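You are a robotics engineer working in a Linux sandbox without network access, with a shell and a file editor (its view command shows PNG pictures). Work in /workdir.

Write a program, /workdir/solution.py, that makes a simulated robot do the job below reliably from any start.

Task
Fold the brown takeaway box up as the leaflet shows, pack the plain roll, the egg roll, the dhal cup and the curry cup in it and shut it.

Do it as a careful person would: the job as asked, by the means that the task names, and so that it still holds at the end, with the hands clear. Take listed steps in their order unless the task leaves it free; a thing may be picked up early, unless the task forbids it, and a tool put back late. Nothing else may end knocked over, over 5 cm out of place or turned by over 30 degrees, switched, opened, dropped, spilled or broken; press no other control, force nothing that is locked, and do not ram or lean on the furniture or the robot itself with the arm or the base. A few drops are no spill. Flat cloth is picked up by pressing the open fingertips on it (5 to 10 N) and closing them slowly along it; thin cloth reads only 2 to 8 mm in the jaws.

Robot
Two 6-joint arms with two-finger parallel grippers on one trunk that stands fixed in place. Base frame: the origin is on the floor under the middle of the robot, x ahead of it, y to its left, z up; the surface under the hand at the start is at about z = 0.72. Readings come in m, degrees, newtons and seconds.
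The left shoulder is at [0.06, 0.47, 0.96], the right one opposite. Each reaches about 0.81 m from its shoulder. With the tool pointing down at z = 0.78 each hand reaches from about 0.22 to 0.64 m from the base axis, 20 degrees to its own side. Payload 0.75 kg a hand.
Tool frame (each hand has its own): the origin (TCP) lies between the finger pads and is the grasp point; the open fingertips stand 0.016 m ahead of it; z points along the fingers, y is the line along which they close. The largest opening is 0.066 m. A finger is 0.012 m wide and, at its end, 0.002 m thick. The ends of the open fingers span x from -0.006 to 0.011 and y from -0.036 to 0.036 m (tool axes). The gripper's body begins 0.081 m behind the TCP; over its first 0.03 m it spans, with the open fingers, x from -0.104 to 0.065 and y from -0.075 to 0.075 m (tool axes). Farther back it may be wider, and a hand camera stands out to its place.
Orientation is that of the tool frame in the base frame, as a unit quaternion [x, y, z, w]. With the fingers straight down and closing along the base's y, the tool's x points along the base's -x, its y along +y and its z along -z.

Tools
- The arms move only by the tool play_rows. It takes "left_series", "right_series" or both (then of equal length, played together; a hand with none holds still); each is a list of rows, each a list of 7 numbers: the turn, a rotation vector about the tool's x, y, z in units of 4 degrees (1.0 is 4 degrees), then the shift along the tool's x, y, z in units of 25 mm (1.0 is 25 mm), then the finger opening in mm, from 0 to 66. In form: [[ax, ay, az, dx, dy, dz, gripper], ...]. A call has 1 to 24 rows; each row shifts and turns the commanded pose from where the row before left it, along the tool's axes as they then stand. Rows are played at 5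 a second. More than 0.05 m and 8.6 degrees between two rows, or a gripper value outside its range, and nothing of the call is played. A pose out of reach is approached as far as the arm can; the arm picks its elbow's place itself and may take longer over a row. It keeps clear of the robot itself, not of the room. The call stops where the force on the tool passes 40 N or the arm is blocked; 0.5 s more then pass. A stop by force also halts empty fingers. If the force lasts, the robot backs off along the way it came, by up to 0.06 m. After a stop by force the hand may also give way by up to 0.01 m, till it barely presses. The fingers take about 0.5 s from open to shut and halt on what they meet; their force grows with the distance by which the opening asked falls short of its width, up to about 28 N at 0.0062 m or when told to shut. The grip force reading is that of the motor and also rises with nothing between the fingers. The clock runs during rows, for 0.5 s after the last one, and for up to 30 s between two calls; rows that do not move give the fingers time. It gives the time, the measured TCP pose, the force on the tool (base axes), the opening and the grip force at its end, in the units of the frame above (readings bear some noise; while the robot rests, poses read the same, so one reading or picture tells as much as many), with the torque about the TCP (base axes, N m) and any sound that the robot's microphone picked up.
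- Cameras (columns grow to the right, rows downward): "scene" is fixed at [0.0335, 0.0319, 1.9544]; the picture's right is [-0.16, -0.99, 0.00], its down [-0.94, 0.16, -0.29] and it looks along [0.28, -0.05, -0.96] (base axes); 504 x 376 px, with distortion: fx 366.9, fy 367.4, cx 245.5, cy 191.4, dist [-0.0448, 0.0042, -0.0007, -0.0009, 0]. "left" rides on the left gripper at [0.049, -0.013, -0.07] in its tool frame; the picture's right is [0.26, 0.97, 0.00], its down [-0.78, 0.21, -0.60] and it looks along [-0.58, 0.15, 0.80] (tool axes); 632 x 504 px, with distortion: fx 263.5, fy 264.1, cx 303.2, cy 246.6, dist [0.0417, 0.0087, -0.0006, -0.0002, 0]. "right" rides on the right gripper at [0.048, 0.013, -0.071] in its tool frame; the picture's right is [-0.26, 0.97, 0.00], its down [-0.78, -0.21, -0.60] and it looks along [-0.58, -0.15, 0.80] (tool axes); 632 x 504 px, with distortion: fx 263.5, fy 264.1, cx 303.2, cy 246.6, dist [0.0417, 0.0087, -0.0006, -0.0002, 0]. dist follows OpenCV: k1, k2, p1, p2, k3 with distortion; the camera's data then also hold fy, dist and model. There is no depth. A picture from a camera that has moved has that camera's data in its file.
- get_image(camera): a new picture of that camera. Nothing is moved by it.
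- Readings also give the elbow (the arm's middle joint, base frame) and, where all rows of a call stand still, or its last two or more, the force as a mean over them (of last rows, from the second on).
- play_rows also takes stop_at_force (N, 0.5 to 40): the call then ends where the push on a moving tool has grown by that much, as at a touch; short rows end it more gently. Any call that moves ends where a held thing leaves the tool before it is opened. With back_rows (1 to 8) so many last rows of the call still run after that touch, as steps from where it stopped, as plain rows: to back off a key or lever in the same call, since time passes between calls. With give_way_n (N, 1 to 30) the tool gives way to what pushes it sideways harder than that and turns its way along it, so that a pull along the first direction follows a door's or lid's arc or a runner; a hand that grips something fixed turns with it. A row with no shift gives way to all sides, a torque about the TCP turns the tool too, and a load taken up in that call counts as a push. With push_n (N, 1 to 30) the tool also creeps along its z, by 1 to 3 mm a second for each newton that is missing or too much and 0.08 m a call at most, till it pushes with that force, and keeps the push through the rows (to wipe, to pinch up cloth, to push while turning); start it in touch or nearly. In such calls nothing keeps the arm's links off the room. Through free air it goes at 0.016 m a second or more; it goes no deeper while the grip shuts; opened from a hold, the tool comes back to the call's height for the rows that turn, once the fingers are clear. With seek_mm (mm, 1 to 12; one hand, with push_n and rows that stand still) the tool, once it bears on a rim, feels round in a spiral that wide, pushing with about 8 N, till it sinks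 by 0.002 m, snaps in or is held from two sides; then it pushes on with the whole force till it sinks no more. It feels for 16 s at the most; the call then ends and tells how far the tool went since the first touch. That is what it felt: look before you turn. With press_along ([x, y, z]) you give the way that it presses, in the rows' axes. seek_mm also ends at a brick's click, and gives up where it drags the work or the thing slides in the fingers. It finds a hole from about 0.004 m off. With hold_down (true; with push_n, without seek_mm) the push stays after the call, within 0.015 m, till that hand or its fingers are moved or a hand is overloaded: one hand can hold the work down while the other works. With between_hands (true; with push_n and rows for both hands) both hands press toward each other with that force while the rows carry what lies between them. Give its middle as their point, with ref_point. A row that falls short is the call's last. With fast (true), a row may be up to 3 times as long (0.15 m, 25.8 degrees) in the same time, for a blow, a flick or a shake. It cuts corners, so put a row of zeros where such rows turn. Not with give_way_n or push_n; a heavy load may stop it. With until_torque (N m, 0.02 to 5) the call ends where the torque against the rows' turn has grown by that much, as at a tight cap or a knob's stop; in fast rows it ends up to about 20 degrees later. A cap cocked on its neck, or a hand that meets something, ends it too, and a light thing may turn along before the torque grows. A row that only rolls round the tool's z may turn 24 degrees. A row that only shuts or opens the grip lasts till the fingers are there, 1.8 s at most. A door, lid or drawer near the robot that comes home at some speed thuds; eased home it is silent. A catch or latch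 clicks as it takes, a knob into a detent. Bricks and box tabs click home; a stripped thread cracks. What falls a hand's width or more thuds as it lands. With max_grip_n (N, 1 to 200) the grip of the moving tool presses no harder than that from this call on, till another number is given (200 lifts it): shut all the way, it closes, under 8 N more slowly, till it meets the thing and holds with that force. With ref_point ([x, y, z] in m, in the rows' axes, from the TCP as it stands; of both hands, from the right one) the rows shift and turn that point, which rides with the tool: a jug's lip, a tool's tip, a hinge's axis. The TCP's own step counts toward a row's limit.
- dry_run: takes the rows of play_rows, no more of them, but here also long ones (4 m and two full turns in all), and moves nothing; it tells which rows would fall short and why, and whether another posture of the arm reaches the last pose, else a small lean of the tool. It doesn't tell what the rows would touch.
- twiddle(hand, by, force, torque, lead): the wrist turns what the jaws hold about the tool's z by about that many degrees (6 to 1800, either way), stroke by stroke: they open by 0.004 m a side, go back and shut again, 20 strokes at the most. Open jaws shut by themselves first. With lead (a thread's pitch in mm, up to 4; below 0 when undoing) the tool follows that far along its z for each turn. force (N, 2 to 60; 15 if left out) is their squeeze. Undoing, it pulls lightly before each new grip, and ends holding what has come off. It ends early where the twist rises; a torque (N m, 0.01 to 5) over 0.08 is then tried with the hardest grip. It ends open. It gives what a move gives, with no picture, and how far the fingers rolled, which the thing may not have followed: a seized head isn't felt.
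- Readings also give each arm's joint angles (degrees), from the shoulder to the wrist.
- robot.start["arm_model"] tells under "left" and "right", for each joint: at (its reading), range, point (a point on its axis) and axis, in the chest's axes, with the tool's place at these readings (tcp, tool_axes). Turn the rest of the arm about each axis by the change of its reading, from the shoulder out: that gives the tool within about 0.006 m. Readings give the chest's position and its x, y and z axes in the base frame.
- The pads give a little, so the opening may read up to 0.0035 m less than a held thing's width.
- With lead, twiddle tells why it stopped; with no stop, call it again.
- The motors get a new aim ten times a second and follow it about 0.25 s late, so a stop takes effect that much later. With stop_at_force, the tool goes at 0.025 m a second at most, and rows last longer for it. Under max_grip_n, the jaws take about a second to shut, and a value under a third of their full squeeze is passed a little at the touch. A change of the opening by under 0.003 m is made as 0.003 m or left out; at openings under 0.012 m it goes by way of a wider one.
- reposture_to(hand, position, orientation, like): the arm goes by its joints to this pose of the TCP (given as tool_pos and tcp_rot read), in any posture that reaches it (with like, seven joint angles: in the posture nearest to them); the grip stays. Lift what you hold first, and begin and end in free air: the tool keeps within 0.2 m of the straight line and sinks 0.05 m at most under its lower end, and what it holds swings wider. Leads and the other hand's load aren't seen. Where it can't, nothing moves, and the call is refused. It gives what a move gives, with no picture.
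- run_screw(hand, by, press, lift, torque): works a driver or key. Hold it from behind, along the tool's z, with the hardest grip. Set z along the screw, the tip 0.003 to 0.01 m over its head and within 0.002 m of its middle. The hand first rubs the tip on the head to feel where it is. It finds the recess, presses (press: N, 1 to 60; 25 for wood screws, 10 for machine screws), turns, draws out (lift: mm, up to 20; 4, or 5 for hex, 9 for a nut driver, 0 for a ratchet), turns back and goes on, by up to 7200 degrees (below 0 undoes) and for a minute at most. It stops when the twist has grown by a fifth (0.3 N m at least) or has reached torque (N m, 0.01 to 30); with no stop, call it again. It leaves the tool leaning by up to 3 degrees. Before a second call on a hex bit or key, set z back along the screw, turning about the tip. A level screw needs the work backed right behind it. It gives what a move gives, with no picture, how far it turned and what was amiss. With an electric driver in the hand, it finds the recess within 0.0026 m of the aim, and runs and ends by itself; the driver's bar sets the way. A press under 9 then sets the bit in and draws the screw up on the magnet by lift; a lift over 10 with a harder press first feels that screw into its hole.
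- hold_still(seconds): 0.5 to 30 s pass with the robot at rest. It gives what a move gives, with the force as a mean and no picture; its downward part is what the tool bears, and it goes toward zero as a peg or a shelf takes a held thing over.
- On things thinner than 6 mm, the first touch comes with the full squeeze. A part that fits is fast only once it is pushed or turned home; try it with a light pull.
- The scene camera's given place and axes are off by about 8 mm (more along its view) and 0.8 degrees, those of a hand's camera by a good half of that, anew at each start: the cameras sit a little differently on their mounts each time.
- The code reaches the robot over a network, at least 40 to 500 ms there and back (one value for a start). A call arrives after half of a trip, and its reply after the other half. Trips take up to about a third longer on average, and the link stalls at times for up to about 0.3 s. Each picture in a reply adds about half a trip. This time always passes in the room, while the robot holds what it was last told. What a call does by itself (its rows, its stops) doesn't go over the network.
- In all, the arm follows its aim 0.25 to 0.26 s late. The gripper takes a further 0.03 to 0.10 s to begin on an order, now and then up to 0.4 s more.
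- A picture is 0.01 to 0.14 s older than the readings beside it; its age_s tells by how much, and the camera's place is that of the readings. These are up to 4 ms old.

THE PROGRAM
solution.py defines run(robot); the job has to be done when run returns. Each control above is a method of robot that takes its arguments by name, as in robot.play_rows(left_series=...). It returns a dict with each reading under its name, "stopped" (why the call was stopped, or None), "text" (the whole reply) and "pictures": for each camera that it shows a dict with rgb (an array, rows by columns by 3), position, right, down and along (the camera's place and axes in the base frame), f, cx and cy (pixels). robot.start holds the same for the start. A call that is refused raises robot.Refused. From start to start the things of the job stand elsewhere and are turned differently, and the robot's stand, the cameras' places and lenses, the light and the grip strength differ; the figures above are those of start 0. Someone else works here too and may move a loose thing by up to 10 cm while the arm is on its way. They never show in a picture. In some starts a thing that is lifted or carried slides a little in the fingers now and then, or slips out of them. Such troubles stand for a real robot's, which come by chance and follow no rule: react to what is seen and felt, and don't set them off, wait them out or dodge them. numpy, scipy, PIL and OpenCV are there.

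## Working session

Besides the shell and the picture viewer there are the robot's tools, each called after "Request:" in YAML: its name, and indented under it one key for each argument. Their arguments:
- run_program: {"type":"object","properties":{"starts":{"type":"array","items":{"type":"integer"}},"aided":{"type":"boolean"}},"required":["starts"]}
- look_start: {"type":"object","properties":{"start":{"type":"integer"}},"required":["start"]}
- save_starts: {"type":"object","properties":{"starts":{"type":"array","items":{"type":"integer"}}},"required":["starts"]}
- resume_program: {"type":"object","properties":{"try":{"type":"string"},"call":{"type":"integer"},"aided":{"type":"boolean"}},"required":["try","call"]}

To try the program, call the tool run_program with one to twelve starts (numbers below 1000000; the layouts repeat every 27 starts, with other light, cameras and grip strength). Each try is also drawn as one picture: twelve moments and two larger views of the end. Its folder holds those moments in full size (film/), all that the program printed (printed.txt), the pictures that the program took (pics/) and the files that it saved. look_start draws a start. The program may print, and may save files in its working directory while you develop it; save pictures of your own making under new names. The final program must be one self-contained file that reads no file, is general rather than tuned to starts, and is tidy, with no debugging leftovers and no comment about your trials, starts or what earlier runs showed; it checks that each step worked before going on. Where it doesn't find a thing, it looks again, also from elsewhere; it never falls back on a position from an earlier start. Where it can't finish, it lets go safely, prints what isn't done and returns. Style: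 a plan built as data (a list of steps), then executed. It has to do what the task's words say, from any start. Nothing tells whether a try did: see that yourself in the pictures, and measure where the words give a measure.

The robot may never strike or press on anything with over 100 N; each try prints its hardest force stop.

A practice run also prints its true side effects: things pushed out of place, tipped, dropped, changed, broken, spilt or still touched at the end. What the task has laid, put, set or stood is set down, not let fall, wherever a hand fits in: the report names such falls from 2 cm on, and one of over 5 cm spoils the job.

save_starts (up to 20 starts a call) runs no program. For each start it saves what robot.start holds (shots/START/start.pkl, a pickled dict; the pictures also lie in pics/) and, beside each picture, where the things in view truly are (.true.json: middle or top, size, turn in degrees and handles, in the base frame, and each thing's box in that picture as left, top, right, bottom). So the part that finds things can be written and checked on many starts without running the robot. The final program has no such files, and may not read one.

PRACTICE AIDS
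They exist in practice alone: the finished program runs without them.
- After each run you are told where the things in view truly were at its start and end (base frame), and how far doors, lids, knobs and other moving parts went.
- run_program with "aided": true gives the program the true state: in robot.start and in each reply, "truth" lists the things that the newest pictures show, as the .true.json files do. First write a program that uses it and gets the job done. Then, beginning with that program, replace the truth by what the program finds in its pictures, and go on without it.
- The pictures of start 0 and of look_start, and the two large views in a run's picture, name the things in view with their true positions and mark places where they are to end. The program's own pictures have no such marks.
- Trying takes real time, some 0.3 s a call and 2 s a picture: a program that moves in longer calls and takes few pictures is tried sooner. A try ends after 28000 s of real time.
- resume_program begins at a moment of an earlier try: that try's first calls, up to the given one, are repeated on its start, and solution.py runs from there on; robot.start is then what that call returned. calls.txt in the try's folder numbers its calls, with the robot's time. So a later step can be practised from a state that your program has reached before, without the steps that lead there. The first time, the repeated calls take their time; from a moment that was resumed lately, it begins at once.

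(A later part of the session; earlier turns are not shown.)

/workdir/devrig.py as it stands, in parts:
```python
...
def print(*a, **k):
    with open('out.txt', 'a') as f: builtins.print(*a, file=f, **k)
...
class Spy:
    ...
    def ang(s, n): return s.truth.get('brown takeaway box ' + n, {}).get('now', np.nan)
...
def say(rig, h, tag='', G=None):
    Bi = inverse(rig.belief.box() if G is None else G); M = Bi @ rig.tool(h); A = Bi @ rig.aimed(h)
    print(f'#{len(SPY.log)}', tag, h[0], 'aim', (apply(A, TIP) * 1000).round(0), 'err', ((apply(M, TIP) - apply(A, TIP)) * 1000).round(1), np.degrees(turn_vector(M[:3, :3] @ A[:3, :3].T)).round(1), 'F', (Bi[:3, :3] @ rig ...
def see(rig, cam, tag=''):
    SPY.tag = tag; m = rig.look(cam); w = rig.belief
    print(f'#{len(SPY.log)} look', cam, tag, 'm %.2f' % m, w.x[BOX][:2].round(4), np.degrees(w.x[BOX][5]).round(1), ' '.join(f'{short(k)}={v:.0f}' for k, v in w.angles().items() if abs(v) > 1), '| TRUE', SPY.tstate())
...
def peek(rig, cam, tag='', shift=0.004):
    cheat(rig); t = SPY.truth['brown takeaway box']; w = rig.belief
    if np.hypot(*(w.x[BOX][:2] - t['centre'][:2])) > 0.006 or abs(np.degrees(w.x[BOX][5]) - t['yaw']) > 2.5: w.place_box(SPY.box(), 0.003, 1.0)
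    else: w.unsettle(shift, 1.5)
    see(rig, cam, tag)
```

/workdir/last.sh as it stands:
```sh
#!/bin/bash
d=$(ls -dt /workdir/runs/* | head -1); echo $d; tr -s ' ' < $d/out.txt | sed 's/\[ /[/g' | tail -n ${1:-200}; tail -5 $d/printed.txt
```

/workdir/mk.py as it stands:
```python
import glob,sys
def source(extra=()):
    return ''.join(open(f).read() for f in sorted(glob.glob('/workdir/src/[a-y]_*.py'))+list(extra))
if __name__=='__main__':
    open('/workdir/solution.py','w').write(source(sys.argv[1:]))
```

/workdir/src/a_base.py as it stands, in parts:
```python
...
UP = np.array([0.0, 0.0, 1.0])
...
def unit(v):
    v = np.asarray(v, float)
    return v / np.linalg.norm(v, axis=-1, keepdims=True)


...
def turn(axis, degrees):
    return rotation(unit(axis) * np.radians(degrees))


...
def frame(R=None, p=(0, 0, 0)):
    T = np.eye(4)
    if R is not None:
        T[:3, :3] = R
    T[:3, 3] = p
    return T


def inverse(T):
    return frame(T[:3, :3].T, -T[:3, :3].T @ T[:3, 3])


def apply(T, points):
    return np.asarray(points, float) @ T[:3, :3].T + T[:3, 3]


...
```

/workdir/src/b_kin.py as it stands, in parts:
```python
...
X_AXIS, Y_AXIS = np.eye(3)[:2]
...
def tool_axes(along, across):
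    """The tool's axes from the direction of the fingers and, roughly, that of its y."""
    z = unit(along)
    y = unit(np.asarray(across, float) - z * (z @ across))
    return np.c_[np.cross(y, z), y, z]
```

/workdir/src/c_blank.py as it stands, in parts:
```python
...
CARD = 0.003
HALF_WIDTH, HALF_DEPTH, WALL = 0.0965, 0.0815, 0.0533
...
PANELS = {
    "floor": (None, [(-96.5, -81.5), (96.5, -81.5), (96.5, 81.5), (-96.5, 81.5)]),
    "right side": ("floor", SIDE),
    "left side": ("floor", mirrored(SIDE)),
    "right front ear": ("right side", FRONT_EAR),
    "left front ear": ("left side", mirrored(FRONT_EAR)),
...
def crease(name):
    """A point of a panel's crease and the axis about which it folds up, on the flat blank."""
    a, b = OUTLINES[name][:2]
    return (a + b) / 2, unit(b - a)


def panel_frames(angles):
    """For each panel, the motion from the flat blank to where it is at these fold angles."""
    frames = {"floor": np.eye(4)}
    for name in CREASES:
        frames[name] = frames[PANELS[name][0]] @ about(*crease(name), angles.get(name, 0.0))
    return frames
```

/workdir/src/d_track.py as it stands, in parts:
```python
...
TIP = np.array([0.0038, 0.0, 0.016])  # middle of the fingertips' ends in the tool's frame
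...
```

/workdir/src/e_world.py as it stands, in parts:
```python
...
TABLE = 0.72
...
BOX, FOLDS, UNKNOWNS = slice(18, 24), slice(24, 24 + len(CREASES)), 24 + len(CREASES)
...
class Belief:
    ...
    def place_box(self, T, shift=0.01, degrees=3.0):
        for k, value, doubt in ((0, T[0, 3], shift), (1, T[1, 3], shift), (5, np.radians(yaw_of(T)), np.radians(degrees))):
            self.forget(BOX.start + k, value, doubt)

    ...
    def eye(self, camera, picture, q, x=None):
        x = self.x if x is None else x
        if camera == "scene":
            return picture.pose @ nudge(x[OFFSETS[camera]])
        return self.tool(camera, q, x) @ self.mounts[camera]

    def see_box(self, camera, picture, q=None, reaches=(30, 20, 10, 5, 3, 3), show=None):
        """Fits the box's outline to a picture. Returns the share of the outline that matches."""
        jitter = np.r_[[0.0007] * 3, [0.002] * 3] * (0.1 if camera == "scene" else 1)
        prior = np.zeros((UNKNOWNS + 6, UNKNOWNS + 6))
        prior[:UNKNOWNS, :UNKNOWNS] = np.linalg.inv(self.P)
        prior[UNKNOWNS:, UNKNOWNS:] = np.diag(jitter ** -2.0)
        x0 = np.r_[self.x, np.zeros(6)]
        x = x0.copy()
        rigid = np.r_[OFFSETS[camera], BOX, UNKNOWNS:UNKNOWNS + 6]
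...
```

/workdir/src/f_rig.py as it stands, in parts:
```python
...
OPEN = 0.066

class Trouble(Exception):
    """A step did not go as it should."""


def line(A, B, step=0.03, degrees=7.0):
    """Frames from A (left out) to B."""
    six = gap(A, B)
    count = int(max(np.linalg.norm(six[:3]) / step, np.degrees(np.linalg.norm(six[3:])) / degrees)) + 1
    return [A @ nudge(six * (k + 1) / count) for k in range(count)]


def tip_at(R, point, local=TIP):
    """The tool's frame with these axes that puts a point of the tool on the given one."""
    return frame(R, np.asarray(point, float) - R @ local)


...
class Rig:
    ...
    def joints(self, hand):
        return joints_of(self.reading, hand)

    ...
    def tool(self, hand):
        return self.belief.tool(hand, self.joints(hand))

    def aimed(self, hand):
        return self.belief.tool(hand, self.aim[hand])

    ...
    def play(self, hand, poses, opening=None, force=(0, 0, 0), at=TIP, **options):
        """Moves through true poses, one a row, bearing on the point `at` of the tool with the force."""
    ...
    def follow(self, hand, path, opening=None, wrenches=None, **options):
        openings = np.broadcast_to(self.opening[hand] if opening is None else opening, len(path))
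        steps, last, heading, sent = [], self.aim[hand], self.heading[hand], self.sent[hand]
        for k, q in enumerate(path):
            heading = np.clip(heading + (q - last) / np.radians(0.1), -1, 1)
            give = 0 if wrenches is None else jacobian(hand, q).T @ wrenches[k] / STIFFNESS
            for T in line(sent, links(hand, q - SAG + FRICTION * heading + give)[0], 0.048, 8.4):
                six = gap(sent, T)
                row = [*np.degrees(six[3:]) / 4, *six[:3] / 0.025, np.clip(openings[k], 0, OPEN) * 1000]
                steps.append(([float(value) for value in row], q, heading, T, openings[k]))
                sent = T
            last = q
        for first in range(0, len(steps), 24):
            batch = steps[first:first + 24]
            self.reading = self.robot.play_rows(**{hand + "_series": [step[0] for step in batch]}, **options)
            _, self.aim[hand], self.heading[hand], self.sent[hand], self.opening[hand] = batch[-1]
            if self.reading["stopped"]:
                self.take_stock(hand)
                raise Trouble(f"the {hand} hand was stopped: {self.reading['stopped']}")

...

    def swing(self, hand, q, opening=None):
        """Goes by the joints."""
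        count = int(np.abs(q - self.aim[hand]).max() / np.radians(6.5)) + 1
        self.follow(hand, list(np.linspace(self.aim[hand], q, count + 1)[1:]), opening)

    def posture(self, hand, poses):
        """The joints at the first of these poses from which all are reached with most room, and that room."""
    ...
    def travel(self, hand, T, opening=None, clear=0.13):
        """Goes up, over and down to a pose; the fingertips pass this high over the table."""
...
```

```bash
cd /workdir
python3 - <<'E'
import re
s=open('/workdir/src/e_world.py').read()
s=s.replace('''    def see_box(self''','''    def feel(self, hand, q, local, height, doubt=0.0008):
        """Takes in that a point of the tool rests at a known height."""
        def level(x):
            return apply(self.tool(hand, q, x), local)[2]

        J = np.array([(level(self.x + step) - level(self.x)) / 1e-6 for step in np.eye(UNKNOWNS) * 1e-6])
        gain = self.P @ J / (J @ self.P @ J + doubt ** 2)
        self.x, self.P = self.x + gain * (height - level(self.x)), self.P - np.outer(gain, J @ self.P)

    def see_box(self''')
open('/workdir/src/e_world.py','w').write(s)
s=open('/workdir/src/f_rig.py').read()
s=s.replace('''class Trouble(Exception):
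    """A step did not go as it should."""
''','''class Trouble(Exception):
    """A step did not go as it should."""


class Stopped(Trouble):
    """The robot ended a move by itself."""
''').replace('raise Trouble(f"the {hand} hand was stopped','raise Stopped(f"the {hand} hand was stopped')
s=s.replace('''    def swing(self''','''    def wait(self, seconds):
        self.reading = self.robot.hold_still(seconds=seconds)

    def swing(self''')
open('/workdir/src/f_rig.py','w').write(s)
s=open('/workdir/devrig.py').read()
s=re.sub(r"def hinge\(rig, name\):\n.*\n.*\n","",s)
open('/workdir/devrig.py','w').write(s)
E
cat > src/g_folds.py <<'E'


# ---------------------------------------------------------------- folding with one hand

# One finger holds the blank down beside a crease while the other draws the flap toward it.
HAND = "left"
SPLAY = 0.087  # the fingers' inner faces part by this much for each length toward the palm
KEPT, LOST = 0.62, 9.0  # a crease that was held at an angle comes to rest at KEPT * (angle - LOST)
PRESS = 26.0
FLAPS = {"right side": (WALL, 0.0), "left side": (WALL, 0.0), "right lid wing": (0.045, 0.015),
         "left lid wing": (0.045, -0.015), "lid flap": (0.0444, 0.0), "wall top": (0.0567, 0.0)}


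def hinge(rig, name):
    """A crease's frame: x out over the flat flap, y along the crease, z up from the panel that bears it."""
    point, axis = crease(name)
    bearer = panel_frames(rig.belief.angles())[PANELS[name][0]]
    return rig.belief.box() @ bearer @ frame(np.c_[np.cross(UP, axis), -axis, UP], point)


def finger(side, opening):
    """A fingertip in the tool's frame."""
    return TIP + Y_AXIS * side * opening / 2


class Straddle:
    """The hand astride a crease. Places are those of the inner fingertip, leans are inward."""

    def __init__(self, rig, G, side=None):
        self.rig, self.G, self.side = rig, G, side or 1
        if side is None:
            self.side = max((1, -1), key=self.merit)

    def merit(self, side):
        self.side = side
        q, room = self.rig.posture(HAND, [self.pose(0, 0, 0.08, OPEN), self.pose(0, 0, 0, OPEN), self.pose(55, 0, 0, OPEN)])
        return -1 if q is None else min(room, 25) + 3 - 2 * abs(q[5] - self.rig.aim[HAND][5]) / np.pi

    def pose(self, lean, x, height, opening):
        axes = turn(-Y_AXIS, lean) @ tool_axes(-UP, self.side * X_AXIS)
        return self.G @ tip_at(axes, (x, 0, CARD / 2 + height), finger(-self.side, opening))

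    def land(self, lean, x, opening):
        rig = self.rig
        down = [self.pose(lean, x, height, opening) for height in (0.012, 0.007, 0.003, 0.001)]
        rig.play(HAND, line(rig.aimed(HAND), down[0], 0.014) + down[1:], opening)
        self.work([(lean, x, opening)] * 3)
        rig.belief.feel(HAND, rig.joints(HAND), finger(-self.side, rig.width(HAND)), TABLE + CARD)

    def work(self, stations, asked=None, press=PRESS, **options):
        """Goes through (lean, place, opening) with the inner fingertip pressed down."""
        poses = [self.pose(lean, x, 0, opening) for lean, x, opening in stations]
        openings = [opening for _, _, opening in stations]
        self.rig.play(HAND, poses, openings if asked is None else asked, np.multiply.outer(press, -UP),
                      finger(-self.side, min(openings[-1], 0.052)), **options)

    def leave(self, lean, x, opening, height=0.06):
        T = self.pose(lean, x, 0.002, opening)
        self.rig.play(HAND, [T] + line(T, self.pose(0, x, height, opening), 0.014), opening)


def stroke(rig, name, lean, side):
    """Lifts a flat flap by its edge, held between the crease and the outer finger."""
    width, shift = FLAPS[name]
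    hand = Straddle(rig, hinge(rig, name) @ frame(p=Y_AXIS * shift), side)
    span = width * np.cos(np.radians(flap_angle(rig, name))) - 0.001
    opening = min(OPEN, span + 0.014)
    hand.land(-2, -0.4 * (opening - span), opening); DBG(hand, name, 'press')
    hand.work([(-2.5, 0, span)] * 5, span - 0.013, max_grip_n=13); DBG(hand, name, 'closed')
    leans = np.linspace(0, lean, int(lean / 4.5) + 2)
    leans = np.r_[leans, [lean] * 8]
    hand.work([(t, 0, span) for t in leans], span - 0.013, np.interp(leans, [15, 40], [28, 20])); DBG(hand, name, lean)
    back = max(0.0, 0.6 * lean - 10)
    leans = np.linspace(lean, back, int((lean - back) / 7) + 2)[1:]
    hand.work([(t, 0, span) for t in leans] + [(back, 0, opening)] * 2, [span - 0.013] * len(leans) + [opening] * 2, 22); DBG(hand, name, 'back')
    hand.leave(back, 0, opening)


def flap_angle(rig, name):
    angles = rig.belief.angles()
    return angles[name] + (angles["inner wall"] if name == "wall top" else 0)


def jaw_opening(width, angle, lean, inside):
    """The opening at which the outer finger holds a flap at this angle, the inner one standing that far inside."""
    a, t = np.radians([angle, lean])
    points = np.outer(np.linspace(0, width, 60), [np.cos(a), np.sin(a)])
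    points += CARD / 2 * np.array([np.sin(a), -np.cos(a) - 1]) + (inside, 0)
    across, up = points @ (np.cos(t), np.sin(t)), points @ (-np.sin(t), np.cos(t))
    return float(np.max((across - SPLAY * up)[up >= min(0, up.max())]))


def draw(rig, name, angle, side, dwell):
    """Draws a raised flap over toward the inner finger and holds it there a while."""
    width, shift = FLAPS[name]
    hand = Straddle(rig, hinge(rig, name) @ frame(p=Y_AXIS * shift), side)
    start = flap_angle(rig, name)
    free = OPEN - 0.004 - width * np.cos(np.radians(start))
    inside, lean = (min(free, 0.85 * width), 42) if angle > 130 else (0.005, angle - 88)
    opening = min(OPEN, jaw_opening(width, start, 0, inside) + 0.009)
    hand.land(0, -inside, opening); DBG(hand, name, 'press')
    angles = np.linspace(start, angle, 14)
    leans = np.interp(angles, [max(start, 60), 125 if angle > 130 else angle], [0, lean])
    stations = [(t, -inside, max(jaw_opening(width, a, t, inside), CARD)) for a, t in zip(angles, leans)]
    stations += stations[-1:] * 2
    press = np.interp(np.r_[angles, angle, angle], [100, 150], [PRESS, 29]) if angle > 130 else np.interp(np.r_[angles, angle, angle], [70, 110], [PRESS, 14])
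    hand.work(stations, [max(g - 0.002, 0) for _, _, g in stations], press, max_grip_n=22); DBG(hand, name, angle)
    rig.wait(dwell); DBG(hand, name, 'held')
    back = [(t, -inside, jaw_opening(width, a, t, inside) + 0.004)
            for a, t in zip(np.linspace(angle, KEPT * (angle - LOST) - 8, 8), np.linspace(lean, 0, 8))]
    back = [(t, x, min(max(g, 0.008), OPEN)) for t, x, g in back]
    hand.work(back, press=np.linspace(18, 8, 8)); DBG(hand, name, 'back')
    hand.leave(*back[-1], 0.075)


# An ear stands upright beside its side: x along the ear as it lies in line, y inward, z up.
def corner(rig, name):
    x = HALF_WIDTH * (1 if name.startswith("right") else -1)
    y = 0.0782 * (1 if "back" in name else -1)
    return rig.belief.box(), np.array([x, y, CARD / 2]), np.sign(y) * Y_AXIS, -np.sign(x) * X_AXIS


def ear_stations(rig, name, angle, side):
    """Poses and openings that draw an ear round to the angle."""
    box, origin, along, inward = corner(rig, name)
    start = rig.belief.angles()[name]

    def ear(a):
        a = np.radians(a)
        return along * np.cos(a) + inward * np.sin(a), along * np.sin(a) - inward * np.cos(a)

    way, outer = ear(angle)
    pin = origin + 0.042 * way - 0.002 * outer
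    poses, openings = [], []
    for a in np.linspace(start, angle, 12):
        way, outer = ear(a)
        reach = origin + np.interp(a, [start, angle], [0.030, 0.042]) * way + 0.002 * outer - pin
        across = unit(reach)
        slant = np.arccos(np.clip(across @ outer, -1, 1))
        openings.append(np.linalg.norm(reach) + max(0.005 * np.tan(slant), 0.019 * np.tan(slant) - 0.004) - 0.001)
        poses.append(lambda opening, height=0.0, across=across: box @ tip_at(
            tool_axes(-UP, side * across), pin + UP * height, finger(-side, opening)))
    return poses, np.minimum(openings, OPEN)


def draw_ear(rig, name, angle, dwell):
    def merit(side):
        poses, openings = ear_stations(rig, name, angle, side)
        q, room = rig.posture(HAND, [poses[0](OPEN, 0.08)] + [pose(g) for pose, g in zip(poses, openings)])
        return -1 if q is None else min(room, 25) + 3 - 2 * abs(q[5] - rig.aim[HAND][5]) / np.pi

    side = max((1, -1), key=merit)
    rig.travel(HAND, ear_stations(rig, name, angle, side)[0][0](OPEN, 0.075), OPEN, 0.085)
    LOOK(rig)
    poses, openings = ear_stations(rig, name, angle, side)
    rig.play(HAND, [poses[0](OPEN, height) for height in (0.06, 0.045, 0.03, 0.018, 0.01, 0.005, 0.002)], OPEN)
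    path = [poses[0](OPEN)] * 2 + [pose(g) for pose, g in zip(poses, openings)]
    rig.play(HAND, path + path[-1:], np.r_[OPEN, OPEN, openings[:-1], 0, 0], -16 * UP, finger(-side, 0.02), max_grip_n=12)
    say(rig, HAND, name)
    rig.wait(dwell)
    back = [(poses[k], min(openings[k] + 0.008, OPEN)) for k in range(10, 4, -1)]
    rig.play(HAND, [pose(g) for pose, g in back], [g for _, g in back], np.outer(np.linspace(12, 4, 6), -UP))
    pose, g = back[-1]
    rig.play(HAND, [pose(g, height) for height in (0.003, 0.012, 0.03, 0.055, 0.08)], g)
    LOOK(rig)
E
cat > dbg.py <<'E'
def DBG(hand,name,t):
    rig=hand.rig; h='left'; w=rig.belief; G=hand.G; s=hand.side
    M=inverse(SPY.box()@inverse(w.box())@G)@rig.tool(h); g=rig.width(h)
    a=SPY.ang(name) if name!='wall top' else (SPY.ang('front wall'),SPY.ang(name),SPY.ang('inner wall'))
    print(f'#{len(SPY.log)}',t,'ang',a,'w',round(g*1000,1),rig.reading['left_gripper_force'],'A',(1000*apply(M,finger(-s,g)))[::2].round(1),'Fxz',(G[:3,:3].T@rig.reading['left_force']).round(0)[::2])
def LOOK(rig): peek(rig,'left')
def flap(rig,name,goal=89):
    h='left'; w=rig.belief; width,shift=FLAPS[name]
    hand=Straddle(rig,hinge(rig,name)@frame(p=Y_AXIS*shift)); s=hand.side; print(name,'side',s)
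    rig.travel(h,hand.pose(0,-0.008,0.06,OPEN),OPEN,0.09); LOOK(rig)
    target=None
    for k in range(9):
        a=flap_angle(rig,name)
        if a>goal-3: break
        if a<2: stroke(rig,name,13,s)
        elif a<24: stroke(rig,name,55,s)
        elif a<55: draw(rig,name,118,s,4)
        else:
            target=goal/KEPT+LOST-3 if target is None else target+(goal-a)/KEPT
            draw(rig,name,target,s,6)
        LOOK(rig)
E
cat > t11.py <<'E'
def test(rig):
    h='left'; w=rig.belief
    w.place_box(SPY.box(),0.001,0.4); see(rig,h)
    flap(rig,'right side'); flap(rig,'left side')
E
python3 mk.py devrig.py dbg.py t11.py
```

```text
(no output)
```

Request:
run_program:
  starts: [17]
  aided: true

```text
start 17: the program ran to its end; ended at 53 s after 27 calls; force stops 0; side effects: order box right side is still touched; picture: runs/028_start17/film.png
truly, at the start (base frame, m): brown takeaway box middle [0.417, 0.207, 0.721], turned -3.0 degrees; plain roll middle [0.489, -0.044, 0.733], turned -88.0 degrees; brown takeaway box inside top [0.417, 0.209, 0.723], turned -3.0 degrees; egg roll middle [0.553, -0.154, 0.733], turned -91.0 degrees; dhal cup middle [0.33, -0.102, 0.734], turned 67.0 degrees; curry cup middle [0.422, -0.109, 0.734], turned -92.0 degrees; brown takeaway box front wall middle [0.413, 0.099, 0.721], turned to -0.0 degrees (shut 90.0, open 0.0); brown takeaway box wall top middle [0.411, 0.069, 0.721], turned to -0.0 degrees (shut 90.0, open 0.0); brown takeaway box left side middle [0.294, 0.213, 0.721], turned to -0.0 degrees (shut 90.0, open 0.0); brown takeaway box left front ear middle [0.29, 0.105, 0.721], turned to -0.0 degrees (shut 90.0, open 0.0); brown takeaway box inner wall middle [0.41, 0.04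, 0.721], turned to -0.0 degrees (shut 90.0, open 0.0); brown takeaway box back wall middle [0.422, 0.316, 0.721], turned to -0.0 degrees (shut 90.0, open 0.0); brown takeaway box right side middle [0.54, 0.202, 0.721], turned to 0.0 degrees (shut 90.0, open 0.0); brown takeaway box right front ear middle [0.536, 0.095, 0.721], turned to -0.0 degrees (shut 90.0, open 0.0); brown takeaway box left back ear middle [0.299, 0.32, 0.721], turned to 0.0 degrees (shut 90.0, open 0.0); brown takeaway box right back ear middle [0.545, 0.31, 0.721], turned to 0.0 degrees (shut 90.0, open 0.0)
truly, at the end (base frame, m): brown takeaway box middle [0.416, 0.207, 0.721], turned -1.0 degrees; plain roll middle [0.489, -0.044, 0.733], turned -88.0 degrees; brown takeaway box inside top [0.416, 0.209, 0.723], turned -1.0 degrees; egg roll middle [0.553, -0.154, 0.733], turned -91.0 degrees; dhal cup middle [0.33, -0.102, 0.734], turned 67.0 degrees; curry cup middle [0.422, -0.109, 0.734], turned -92.0 degrees; brown takeaway box right side middle [0.493, 0.206, 0.74], turned to 137.0 degrees (shut 90.0, open 0.0); brown takeaway box right front ear middle [0.493, 0.098, 0.742], turned to -6.2 degrees (shut 90.0, open 0.0); brown takeaway box right back ear middle [0.498, 0.313, 0.742], turned to -6.4 degrees (shut 90.0, open 0.0); brown takeaway box front wall middle [0.414, 0.099, 0.722], turned to 0.0 degrees (shut 90.0, open 0.0); brown takeaway box back wall middle [0.419, 0.315, 0.721], turned to 0.0 degrees (shut 90.0, open 0.0); brown takeaway box wall top middle [0.413, 0.069, 0.722], turned to -0.0 degrees (shut 90.0, open 0.0); brown takeaway box inner wall middle [0.413, 0.04, 0.722], turned to -0.0 degrees (shut 90.0, open 0.0); brown takeaway box left side middle [0.293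, 0.21, 0.722], turned to 0.0 degrees (shut 90.0, open 0.0); brown takeaway box left front ear middle [0.291, 0.102, 0.722], turned to 0.0 degrees (shut 90.0, open 0.0); brown takeaway box left back ear middle [0.296, 0.317, 0.722], turned to 0.0 degrees (shut 90.0, open 0.0)
truly, parts that move: brown takeaway box front wall turns from 90 (shut) to 0 (open) degrees: -0 at the start, -0 to 0.1 on the way, 0 at the end; brown takeaway box wall top turns from 90 (shut) to 0 (open) degrees: -0 at the start, -0 to -0 on the way, -0 at the end; brown takeaway box left side turns from 90 (shut) to 0 (open) degrees: -0 at the start, -0 to -0 on the way, 0 at the end; brown takeaway box left front ear turns from 90 (shut) to 0 (open) degrees: -0 at the start, -0 to -0 on the way, 0 at the end; brown takeaway box inner wall turns from 90 (shut) to 0 (open) degrees: -0 at the start, -0 to -0 on the way, -0 at the end; brown takeaway box back wall turns from 90 (shut) to 0 (open) degrees: -0 at the start, -0 to 0.1 on the way, 0 at the end; brown takeaway box right side turns from 90 (shut) to 0 (open) degrees: 0 at the start, 0 to 137 on the way, 137 at the end; brown takeaway box right front ear turns from 90 (shut) to 0 (open) degrees: -0 at the start, -6.3 to -0 on the way, -6.2 at the end
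```

```bash
cd /workdir; ./last.sh
```

```text
/workdir/runs/028_start17
#1 look left m 0.90 [0.4176 0.2064] -2.8 | TRUE box=[0.417, 0.207, 0.721],-3.0,t0
right side side 1
#3 look left m 0.95 [0.4174 0.2037] -3.5 | TRUE box=[0.417, 0.207, 0.721],-3.0,t0
#5 press ang 0.0 w 65.5 0.0 A [-3.7 1. ] Fxz [2. 31.]
#6 closed ang 0.0 w 56.1 12.2 A [-3.9 1.1] Fxz [7. 16.]
#7 13 ang 16.4 w 55.4 12.4 A [-4.7 1.2] Fxz [6. 21.]
#8 back ang 3.2 w 66.0 0.1 A [-4.4 0.3] Fxz [-8. 23.]
#10 look left m 0.96 [0.4188 0.2034] -3.1 RS=3 | TRUE RS=3 box=[0.418, 0.207, 0.722],-2.0,t0
#12 press ang 3.2 w 65.1 0.0 A [-5.2 1.6] Fxz [-9. 27.]
#13 closed ang 3.1 w 57.0 10.4 A [-4.2 1.6] Fxz [-6. 24.]
#14 55 ang 59.1 w 48.8 12.2 A [-5.6 2.1] Fxz [-2. 25.]
#15 back ang 27.7 w 64.6 0.1 A [-1.3 2.8] Fxz [-4. 22.]
#17 look left m 0.99 [0.419 0.205] -2.8 RS=28 | TRUE RS=28 box=[0.419, 0.208, 0.722],-2.0,t0
#19 press ang 27.7 w 59.3 1.6 A [-2.9 2. ] Fxz [-6. 30.]
#20 118 ang 112.8 w 3.5 1.8 A [-6.3 2.6] Fxz [3. 10.]
#21 held ang 113.0 w 3.2 2.4 A [-5.6 2.3] Fxz [4. 9.]
#22 back ang 64.3 w 33.6 0.4 A [-2.7 1.9] Fxz [-6. 11.]
#24 look left m 0.67 [0.4159 0.2026] -1.9 RS=65 | TRUE RS=64 box=[0.416, 0.207, 0.722],-1.0,t0
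#26 press ang 64.3 w 66.0 0.0 A [-39.5 1.7] Fxz [5. 28.]
 >> #27 stopped in row 15 (left hand): the held thing left the tool; the commanded pose is now the measured one []
Traceback (most recent call last):
 File "solution.py", line 855, in run
 try: test(rig)
 ~~~~^^^^^
 File "solution.py", line 891, in test
 flap(rig,'right side'); flap(rig,'left side')
 ~~~~^^^^^^^^^^^^^^^^^^
 File "solution.py", line 886, in flap
 draw(rig,name,target,s,6)
 ~~~~^^^^^^^^^^^^^^^^^^^^^
 File "solution.py", line 733, in draw
 hand.work(stations, [max(g - 0.002, 0) for _, _, g in stations], press, max_grip_n=22); DBG(hand, name, angle)
 ~~~~~~~~~^^^^^^^^^^^^^^^^^^^^^^^^^^^^^^^^^^^^^^^^^^^^^^^^^^^^^^^^^^^^^^^^^^^^^^^^^^^^^
 File "solution.py", line 680, in work
 self.rig.play(HAND, poses, openings if asked is None else asked, np.multiply.outer(press, -UP),
 ~~~~~~~~~~~~~^^^^^^^^^^^^^^^^^^^^^^^^^^^^^^^^^^^^^^^^^^^^^^^^^^^^^^^^^^^^^^^^^^^^^^^^^^^^^^^^^^
 File "solution.py", line 553, in play
 self.follow(hand, path, opening, wrenches, **options)
 ~~~~~~~~~~~^^^^^^^^^^^^^^^^^^^^^^^^^^^^^^^^^^^^^^^^^^
 File "solution.py", line 573, in follow
 raise Stopped(f"the {hand} hand was stopped: {self.reading['stopped']}")
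<run_path>.Stopped: the left hand was stopped: stopped in row 15 (left hand): the held thing left the tool; the commanded pose is now the measured one
```

```bash
cd /workdir && wc -l src/*.py *.py
```

```text
   118 src/a_base.py
    69 src/b_kin.py
    55 src/c_blank.py
    96 src/d_track.py
   136 src/e_world.py
   152 src/f_rig.py
   165 src/g_folds.py
    20 an1.py
     9 an2.py
    30 an3.py
    15 an4.py
    28 an5.py
    52 bot0.py
    89 bot1.py
    21 dbg.py
    28 dev.py
    75 devrig.py
    72 fitfinger.py
    30 flap0.py
    35 lib0.py
     5 mk.py
    17 montage.py
    17 pics.py
     2 r_state.py
     5 res.py
   891 solution.py
    17 t1.py
    20 t10.py
     4 t11.py
    28 t2.py
    20 t3.py
    10 t4.py
    27 t5.py
    25 t6.py
    30 t7.py
    12 t8.py
    30 t9.py
    36 trk0.py
  2491 total
```

```bash
cd /workdir && cat src/a_base.py src/b_kin.py src/c_blank.py
```

```text
import cv2
import numpy as np
from scipy.spatial.transform import Rotation

HANDS = ("left", "right")
UP = np.array([0.0, 0.0, 1.0])


# ---------------------------------------------------------------- frames

def unit(v):
    v = np.asarray(v, float)
    return v / np.linalg.norm(v, axis=-1, keepdims=True)


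def rotation(vector):
    return cv2.Rodrigues(np.asarray(vector, float))[0]


def turn(axis, degrees):
    return rotation(unit(axis) * np.radians(degrees))


def turn_vector(R):
    return Rotation.from_matrix(R).as_rotvec()


def frame(R=None, p=(0, 0, 0)):
    T = np.eye(4)
    if R is not None:
        T[:3, :3] = R
    T[:3, 3] = p
    return T


def inverse(T):
    return frame(T[:3, :3].T, -T[:3, :3].T @ T[:3, 3])


def apply(T, points):
    return np.asarray(points, float) @ T[:3, :3].T + T[:3, 3]


def about(point, axis, degrees):
    """The motion that turns about a line."""
    R = turn(axis, degrees)
    return frame(R, np.asarray(point, float) - R @ np.asarray(point, float))


def nudge(six):
    """A small motion from a shift and a rotation vector."""
    return frame(rotation(six[3:6]), six[:3])


def gap(A, B):
    """Shift and rotation vector from frame A to frame B, in A's axes."""
    D = inverse(A) @ B
    return np.r_[D[:3, 3], turn_vector(D[:3, :3])]


def on_table(x, y, yaw, z=0.0):
    return frame(turn(UP, yaw), (x, y, z))


def yaw_of(T):
    return float(np.degrees(np.arctan2(T[1, 0], T[0, 0])))


# ---------------------------------------------------------------- pictures

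class Picture:
    def __init__(self, data):
        self.rgb = np.asarray(data["rgb"])[:, :, :3].astype(np.float32)
        self.height, self.width = self.rgb.shape[:2]
        self.f = np.array([data["f"], data.get("fy", data["f"])], float)
        self.centre = np.array([data["cx"], data["cy"]], float)
        self.dist = np.asarray(data.get("dist", np.zeros(5)), float)
        u, _, vt = np.linalg.svd(np.c_[data["right"], data["down"], data["along"]])
        self.pose = frame(u @ vt, data["position"])
        soft = cv2.GaussianBlur(self.rgb, (0, 0), 0.8)
        self.grey = soft.mean(axis=2)
        self.warmth = (soft[..., 0] - soft[..., 2]) / (soft[..., 0] + soft[..., 2] + 40)

    def project(self, points):
        """Pixels of points that are given in the camera's frame."""
        depth = np.maximum(points[..., 2], 1e-3)
        x, y = np.clip(points[..., 0] / depth, -3, 3), np.clip(points[..., 1] / depth, -3, 3)
        k1, k2, p1, p2 = self.dist[:4]
        r2 = x * x + y * y
        s = 1 + k1 * r2 + k2 * r2 * r2
        return np.stack([x * s + 2 * p1 * x * y + p2 * (r2 + 2 * x * x),
                         y * s + p1 * (r2 + 2 * y * y) + 2 * p2 * x * y], -1) * self.f + self.centre

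    def rays(self, pixels):
        """Directions, in the camera's frame, in which pixels look."""
        K = np.array([[self.f[0], 0, self.centre[0]], [0, self.f[1], self.centre[1]], [0, 0, 1]])
        flat = cv2.undistortPoints(np.asarray(pixels, float).reshape(-1, 1, 2), K, self.dist)[:, 0]
        return np.c_[flat, np.ones(len(flat))]

    def inside(self, pixels, margin=2):
        return ((pixels[..., 0] > margin) & (pixels[..., 0] < self.width - 1 - margin)
                & (pixels[..., 1] > margin) & (pixels[..., 1] < self.height - 1 - margin))


def sample(image, pixels):
    pixels = np.asarray(pixels, np.float32)
    flat = pixels.reshape(-1, pixels.shape[-2], 2)
    values = cv2.remap(image, flat[..., 0], flat[..., 1], cv2.INTER_LINEAR, borderMode=cv2.BORDER_REPLICATE)
    return values.reshape(pixels.shape[:-1] + image.shape[2:])


def peak(scores, steps):
    """Place and height of the highest score of each row, between the samples."""
    rows = np.arange(len(scores))
    k = np.clip(scores.argmax(axis=1), 1, scores.shape[1] - 2)
    a, b, c = scores[rows, k - 1], scores[rows, k], scores[rows, k + 1]
    shift = np.clip(0.5 * (a - c) / np.minimum(a - 2 * b + c, -1e-9), -1, 1)
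    return steps[k] + shift * (steps[1] - steps[0]), b


# ---------------------------------------------------------------- the arms' geometry

SHOULDERS = {"left": np.array([0.06, 0.47, 0.96]), "right": np.array([0.06, -0.47, 0.96])}
UPPER_ARM, FOREARM, HAND_LENGTH = np.array([0.06, 0.0, 0.3]), 0.3, 0.2
JOINT_RANGES = np.radians([[-175, 175], [-104, 70], [2, 178], [-175, 175], [-105, 126], [-175, 175]])
HAND_TO_TOOL = np.array([[0.0, 0, 1], [0, 1, 0], [-1, 0, 0]])
X_AXIS, Y_AXIS = np.eye(3)[:2]


def joints_of(reading, hand):
    """The six joint angles in radians, counted alike for both arms."""
    q = np.radians(np.delete(reading[hand + "_joint angles"], 2))
    return q * ([-1, 1, 1, -1, 1, -1] if hand == "left" else 1)


def links(hand, q):
    """The tool's frame, and a point and the direction of each joint's axis."""
    steps = [(SHOULDERS[hand], UP, q[0]), (np.zeros(3), Y_AXIS, q[1]), (UPPER_ARM, Y_AXIS, q[2] - np.pi / 2),
             (FOREARM * X_AXIS, X_AXIS, q[3]), (np.zeros(3), Y_AXIS, q[4]), (np.zeros(3), X_AXIS, q[5])]
    R, p, points, axes = np.eye(3), np.zeros(3), [], []
    for offset, axis, angle in steps:
        p = p + R @ offset
        points.append(p)
        axes.append(R @ axis)
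        R = R @ rotation(axis * angle)
    return frame(R @ HAND_TO_TOOL, p + R[:, 0] * HAND_LENGTH), np.array(points), np.array(axes)


def jacobian(hand, q):
    T, points, axes = links(hand, q)
    return np.vstack([np.cross(axes, T[:3, 3] - points).T, axes.T])


def solve_joints(hand, T, near):
    """The joint angles for a tool frame that lie nearest to those given, or None beyond the reach."""
    wrist = T[:3, 3] - HAND_LENGTH * T[:3, 2] - SHOULDERS[hand]
    out, upper = np.hypot(wrist[0], wrist[1]), np.linalg.norm(UPPER_ARM)
    span = np.hypot(out, wrist[2])
    if not 0.05 < span < upper + FOREARM - 1e-4:
        return None
    at_shoulder = np.arccos((upper ** 2 + span ** 2 - FOREARM ** 2) / (2 * upper * span))
    at_elbow = np.arccos((upper ** 2 + FOREARM ** 2 - span ** 2) / (2 * upper * FOREARM))
    lean = np.arctan2(UPPER_ARM[0], UPPER_ARM[2])
    swing = np.arctan2(wrist[1], wrist[0])
    shoulder = np.pi / 2 - np.arctan2(wrist[2], out) - at_shoulder - lean
    elbow = np.pi - at_elbow + lean
    W = (rotation(UP * swing) @ rotation(Y_AXIS * (shoulder + elbow - np.pi / 2))).T @ T[:3, :3] @ HAND_TO_TOOL.T
    options = []
    for sign in (1, -1):
        q = np.array([swing, shoulder, elbow, np.arctan2(sign * W[1, 0], -sign * W[2, 0]),
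                      sign * np.arccos(np.clip(W[0, 0], -1, 1)), np.arctan2(sign * W[0, 1], sign * W[0, 2])])
        options.append(near + (q - near + np.pi) % (2 * np.pi) - np.pi)
    return min(options, key=lambda q: np.abs(q - near).sum())


def joint_room(q):
    """Degrees left to the nearest joint limit."""
    if q is None:
        return -180.0
    return float(np.degrees(np.minimum(q - JOINT_RANGES[:, 0], JOINT_RANGES[:, 1] - q).min()))


def tool_axes(along, across):
    """The tool's axes from the direction of the fingers and, roughly, that of its y."""
    z = unit(along)
    y = unit(np.asarray(across, float) - z * (z @ across))
    return np.c_[np.cross(y, z), y, z]


# ---------------------------------------------------------------- the box

# The box's frame lies in the middle of its floor, halfway through the card: x toward the right side,
# y toward the lid, z up. Outlines are those of the flat blank, in mm, anticlockwise, each beginning
# with its crease.
CARD = 0.003
HALF_WIDTH, HALF_DEPTH, WALL = 0.0965, 0.0815, 0.0533


def mirrored(outline):
    return [(-x, y) for x, y in outline[1::-1] + outline[:1:-1]]


SIDE = [(96.5, 81.5), (96.5, -81.5), (100, -78.2), (148, -78.2), (149.8, -78.2), (149.8, 78.2), (148, 78.2), (100, 78.2)]
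FRONT_EAR = [(148, -78.2), (99.7, -78.2), (99.7, -137), (138, -137), (148, -119)]
BACK_EAR = [(99.7, 78.2), (148, 78.2), (148, 119), (138, 137), (99.7, 137)]
WING = [(92, 280), (92, 141), (106, 146), (116, 153.5), (124, 163), (131, 175), (137, 189), (137, 263)]
PANELS = {
    "floor": (None, [(-96.5, -81.5), (96.5, -81.5), (96.5, 81.5), (-96.5, 81.5)]),
    "right side": ("floor", SIDE),
    "left side": ("floor", mirrored(SIDE)),
    "right front ear": ("right side", FRONT_EAR),
    "left front ear": ("left side", mirrored(FRONT_EAR)),
    "right back ear": ("right side", BACK_EAR),
    "left back ear": ("left side", mirrored(BACK_EAR)),
    "front wall": ("floor", [(98, -81.5), (-98, -81.5), (-98, -134.8), (98, -134.8)]),
    "wall top": ("front wall", [(94, -134.8), (-94, -134.8), (-94, -141.5), (94, -141.5)]),
    "inner wall": ("wall top", [(94, -141.5), (-94, -141.5), (-92, -191.5), (-70, -191.5), (-69, -194), (-37, -194),
                                (-36, -191.5), (36, -191.5), (37, -194), (69, -194), (70, -191.5), (92, -191.5)]),
    "back wall": ("floor", [(-98, 81.5), (98, 81.5), (98, 134.8), (-98, 134.8)]),
    "lid": ("back wall", [(-92, 134.8), (92, 134.8), (92, 287.6), (-92, 287.6)]),
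    "right lid wing": ("lid", WING),
    "left lid wing": ("lid", mirrored(WING)),
    "lid flap": ("lid", [(-87, 287.6), (87, 287.6), (75, 332), (-75, 332)]),
}
OUTLINES = {name: np.c_[np.array(outline) / 1000, np.zeros(len(outline))] for name, (_, outline) in PANELS.items()}
CREASES = list(PANELS)[1:]
SLOTS = [np.array([(x0, -72.8, 0), (x1, -72.8, 0), (x1, -77.2, 0), (x0, -77.2, 0)]) / 1000
         for x0, x1 in ((34.7, 71.3), (-71.3, -34.7))]


def crease(name):
    """A point of a panel's crease and the axis about which it folds up, on the flat blank."""
    a, b = OUTLINES[name][:2]
    return (a + b) / 2, unit(b - a)


def panel_frames(angles):
    """For each panel, the motion from the flat blank to where it is at these fold angles."""
    frames = {"floor": np.eye(4)}
    for name in CREASES:
        frames[name] = frames[PANELS[name][0]] @ about(*crease(name), angles.get(name, 0.0))
    return frames
```

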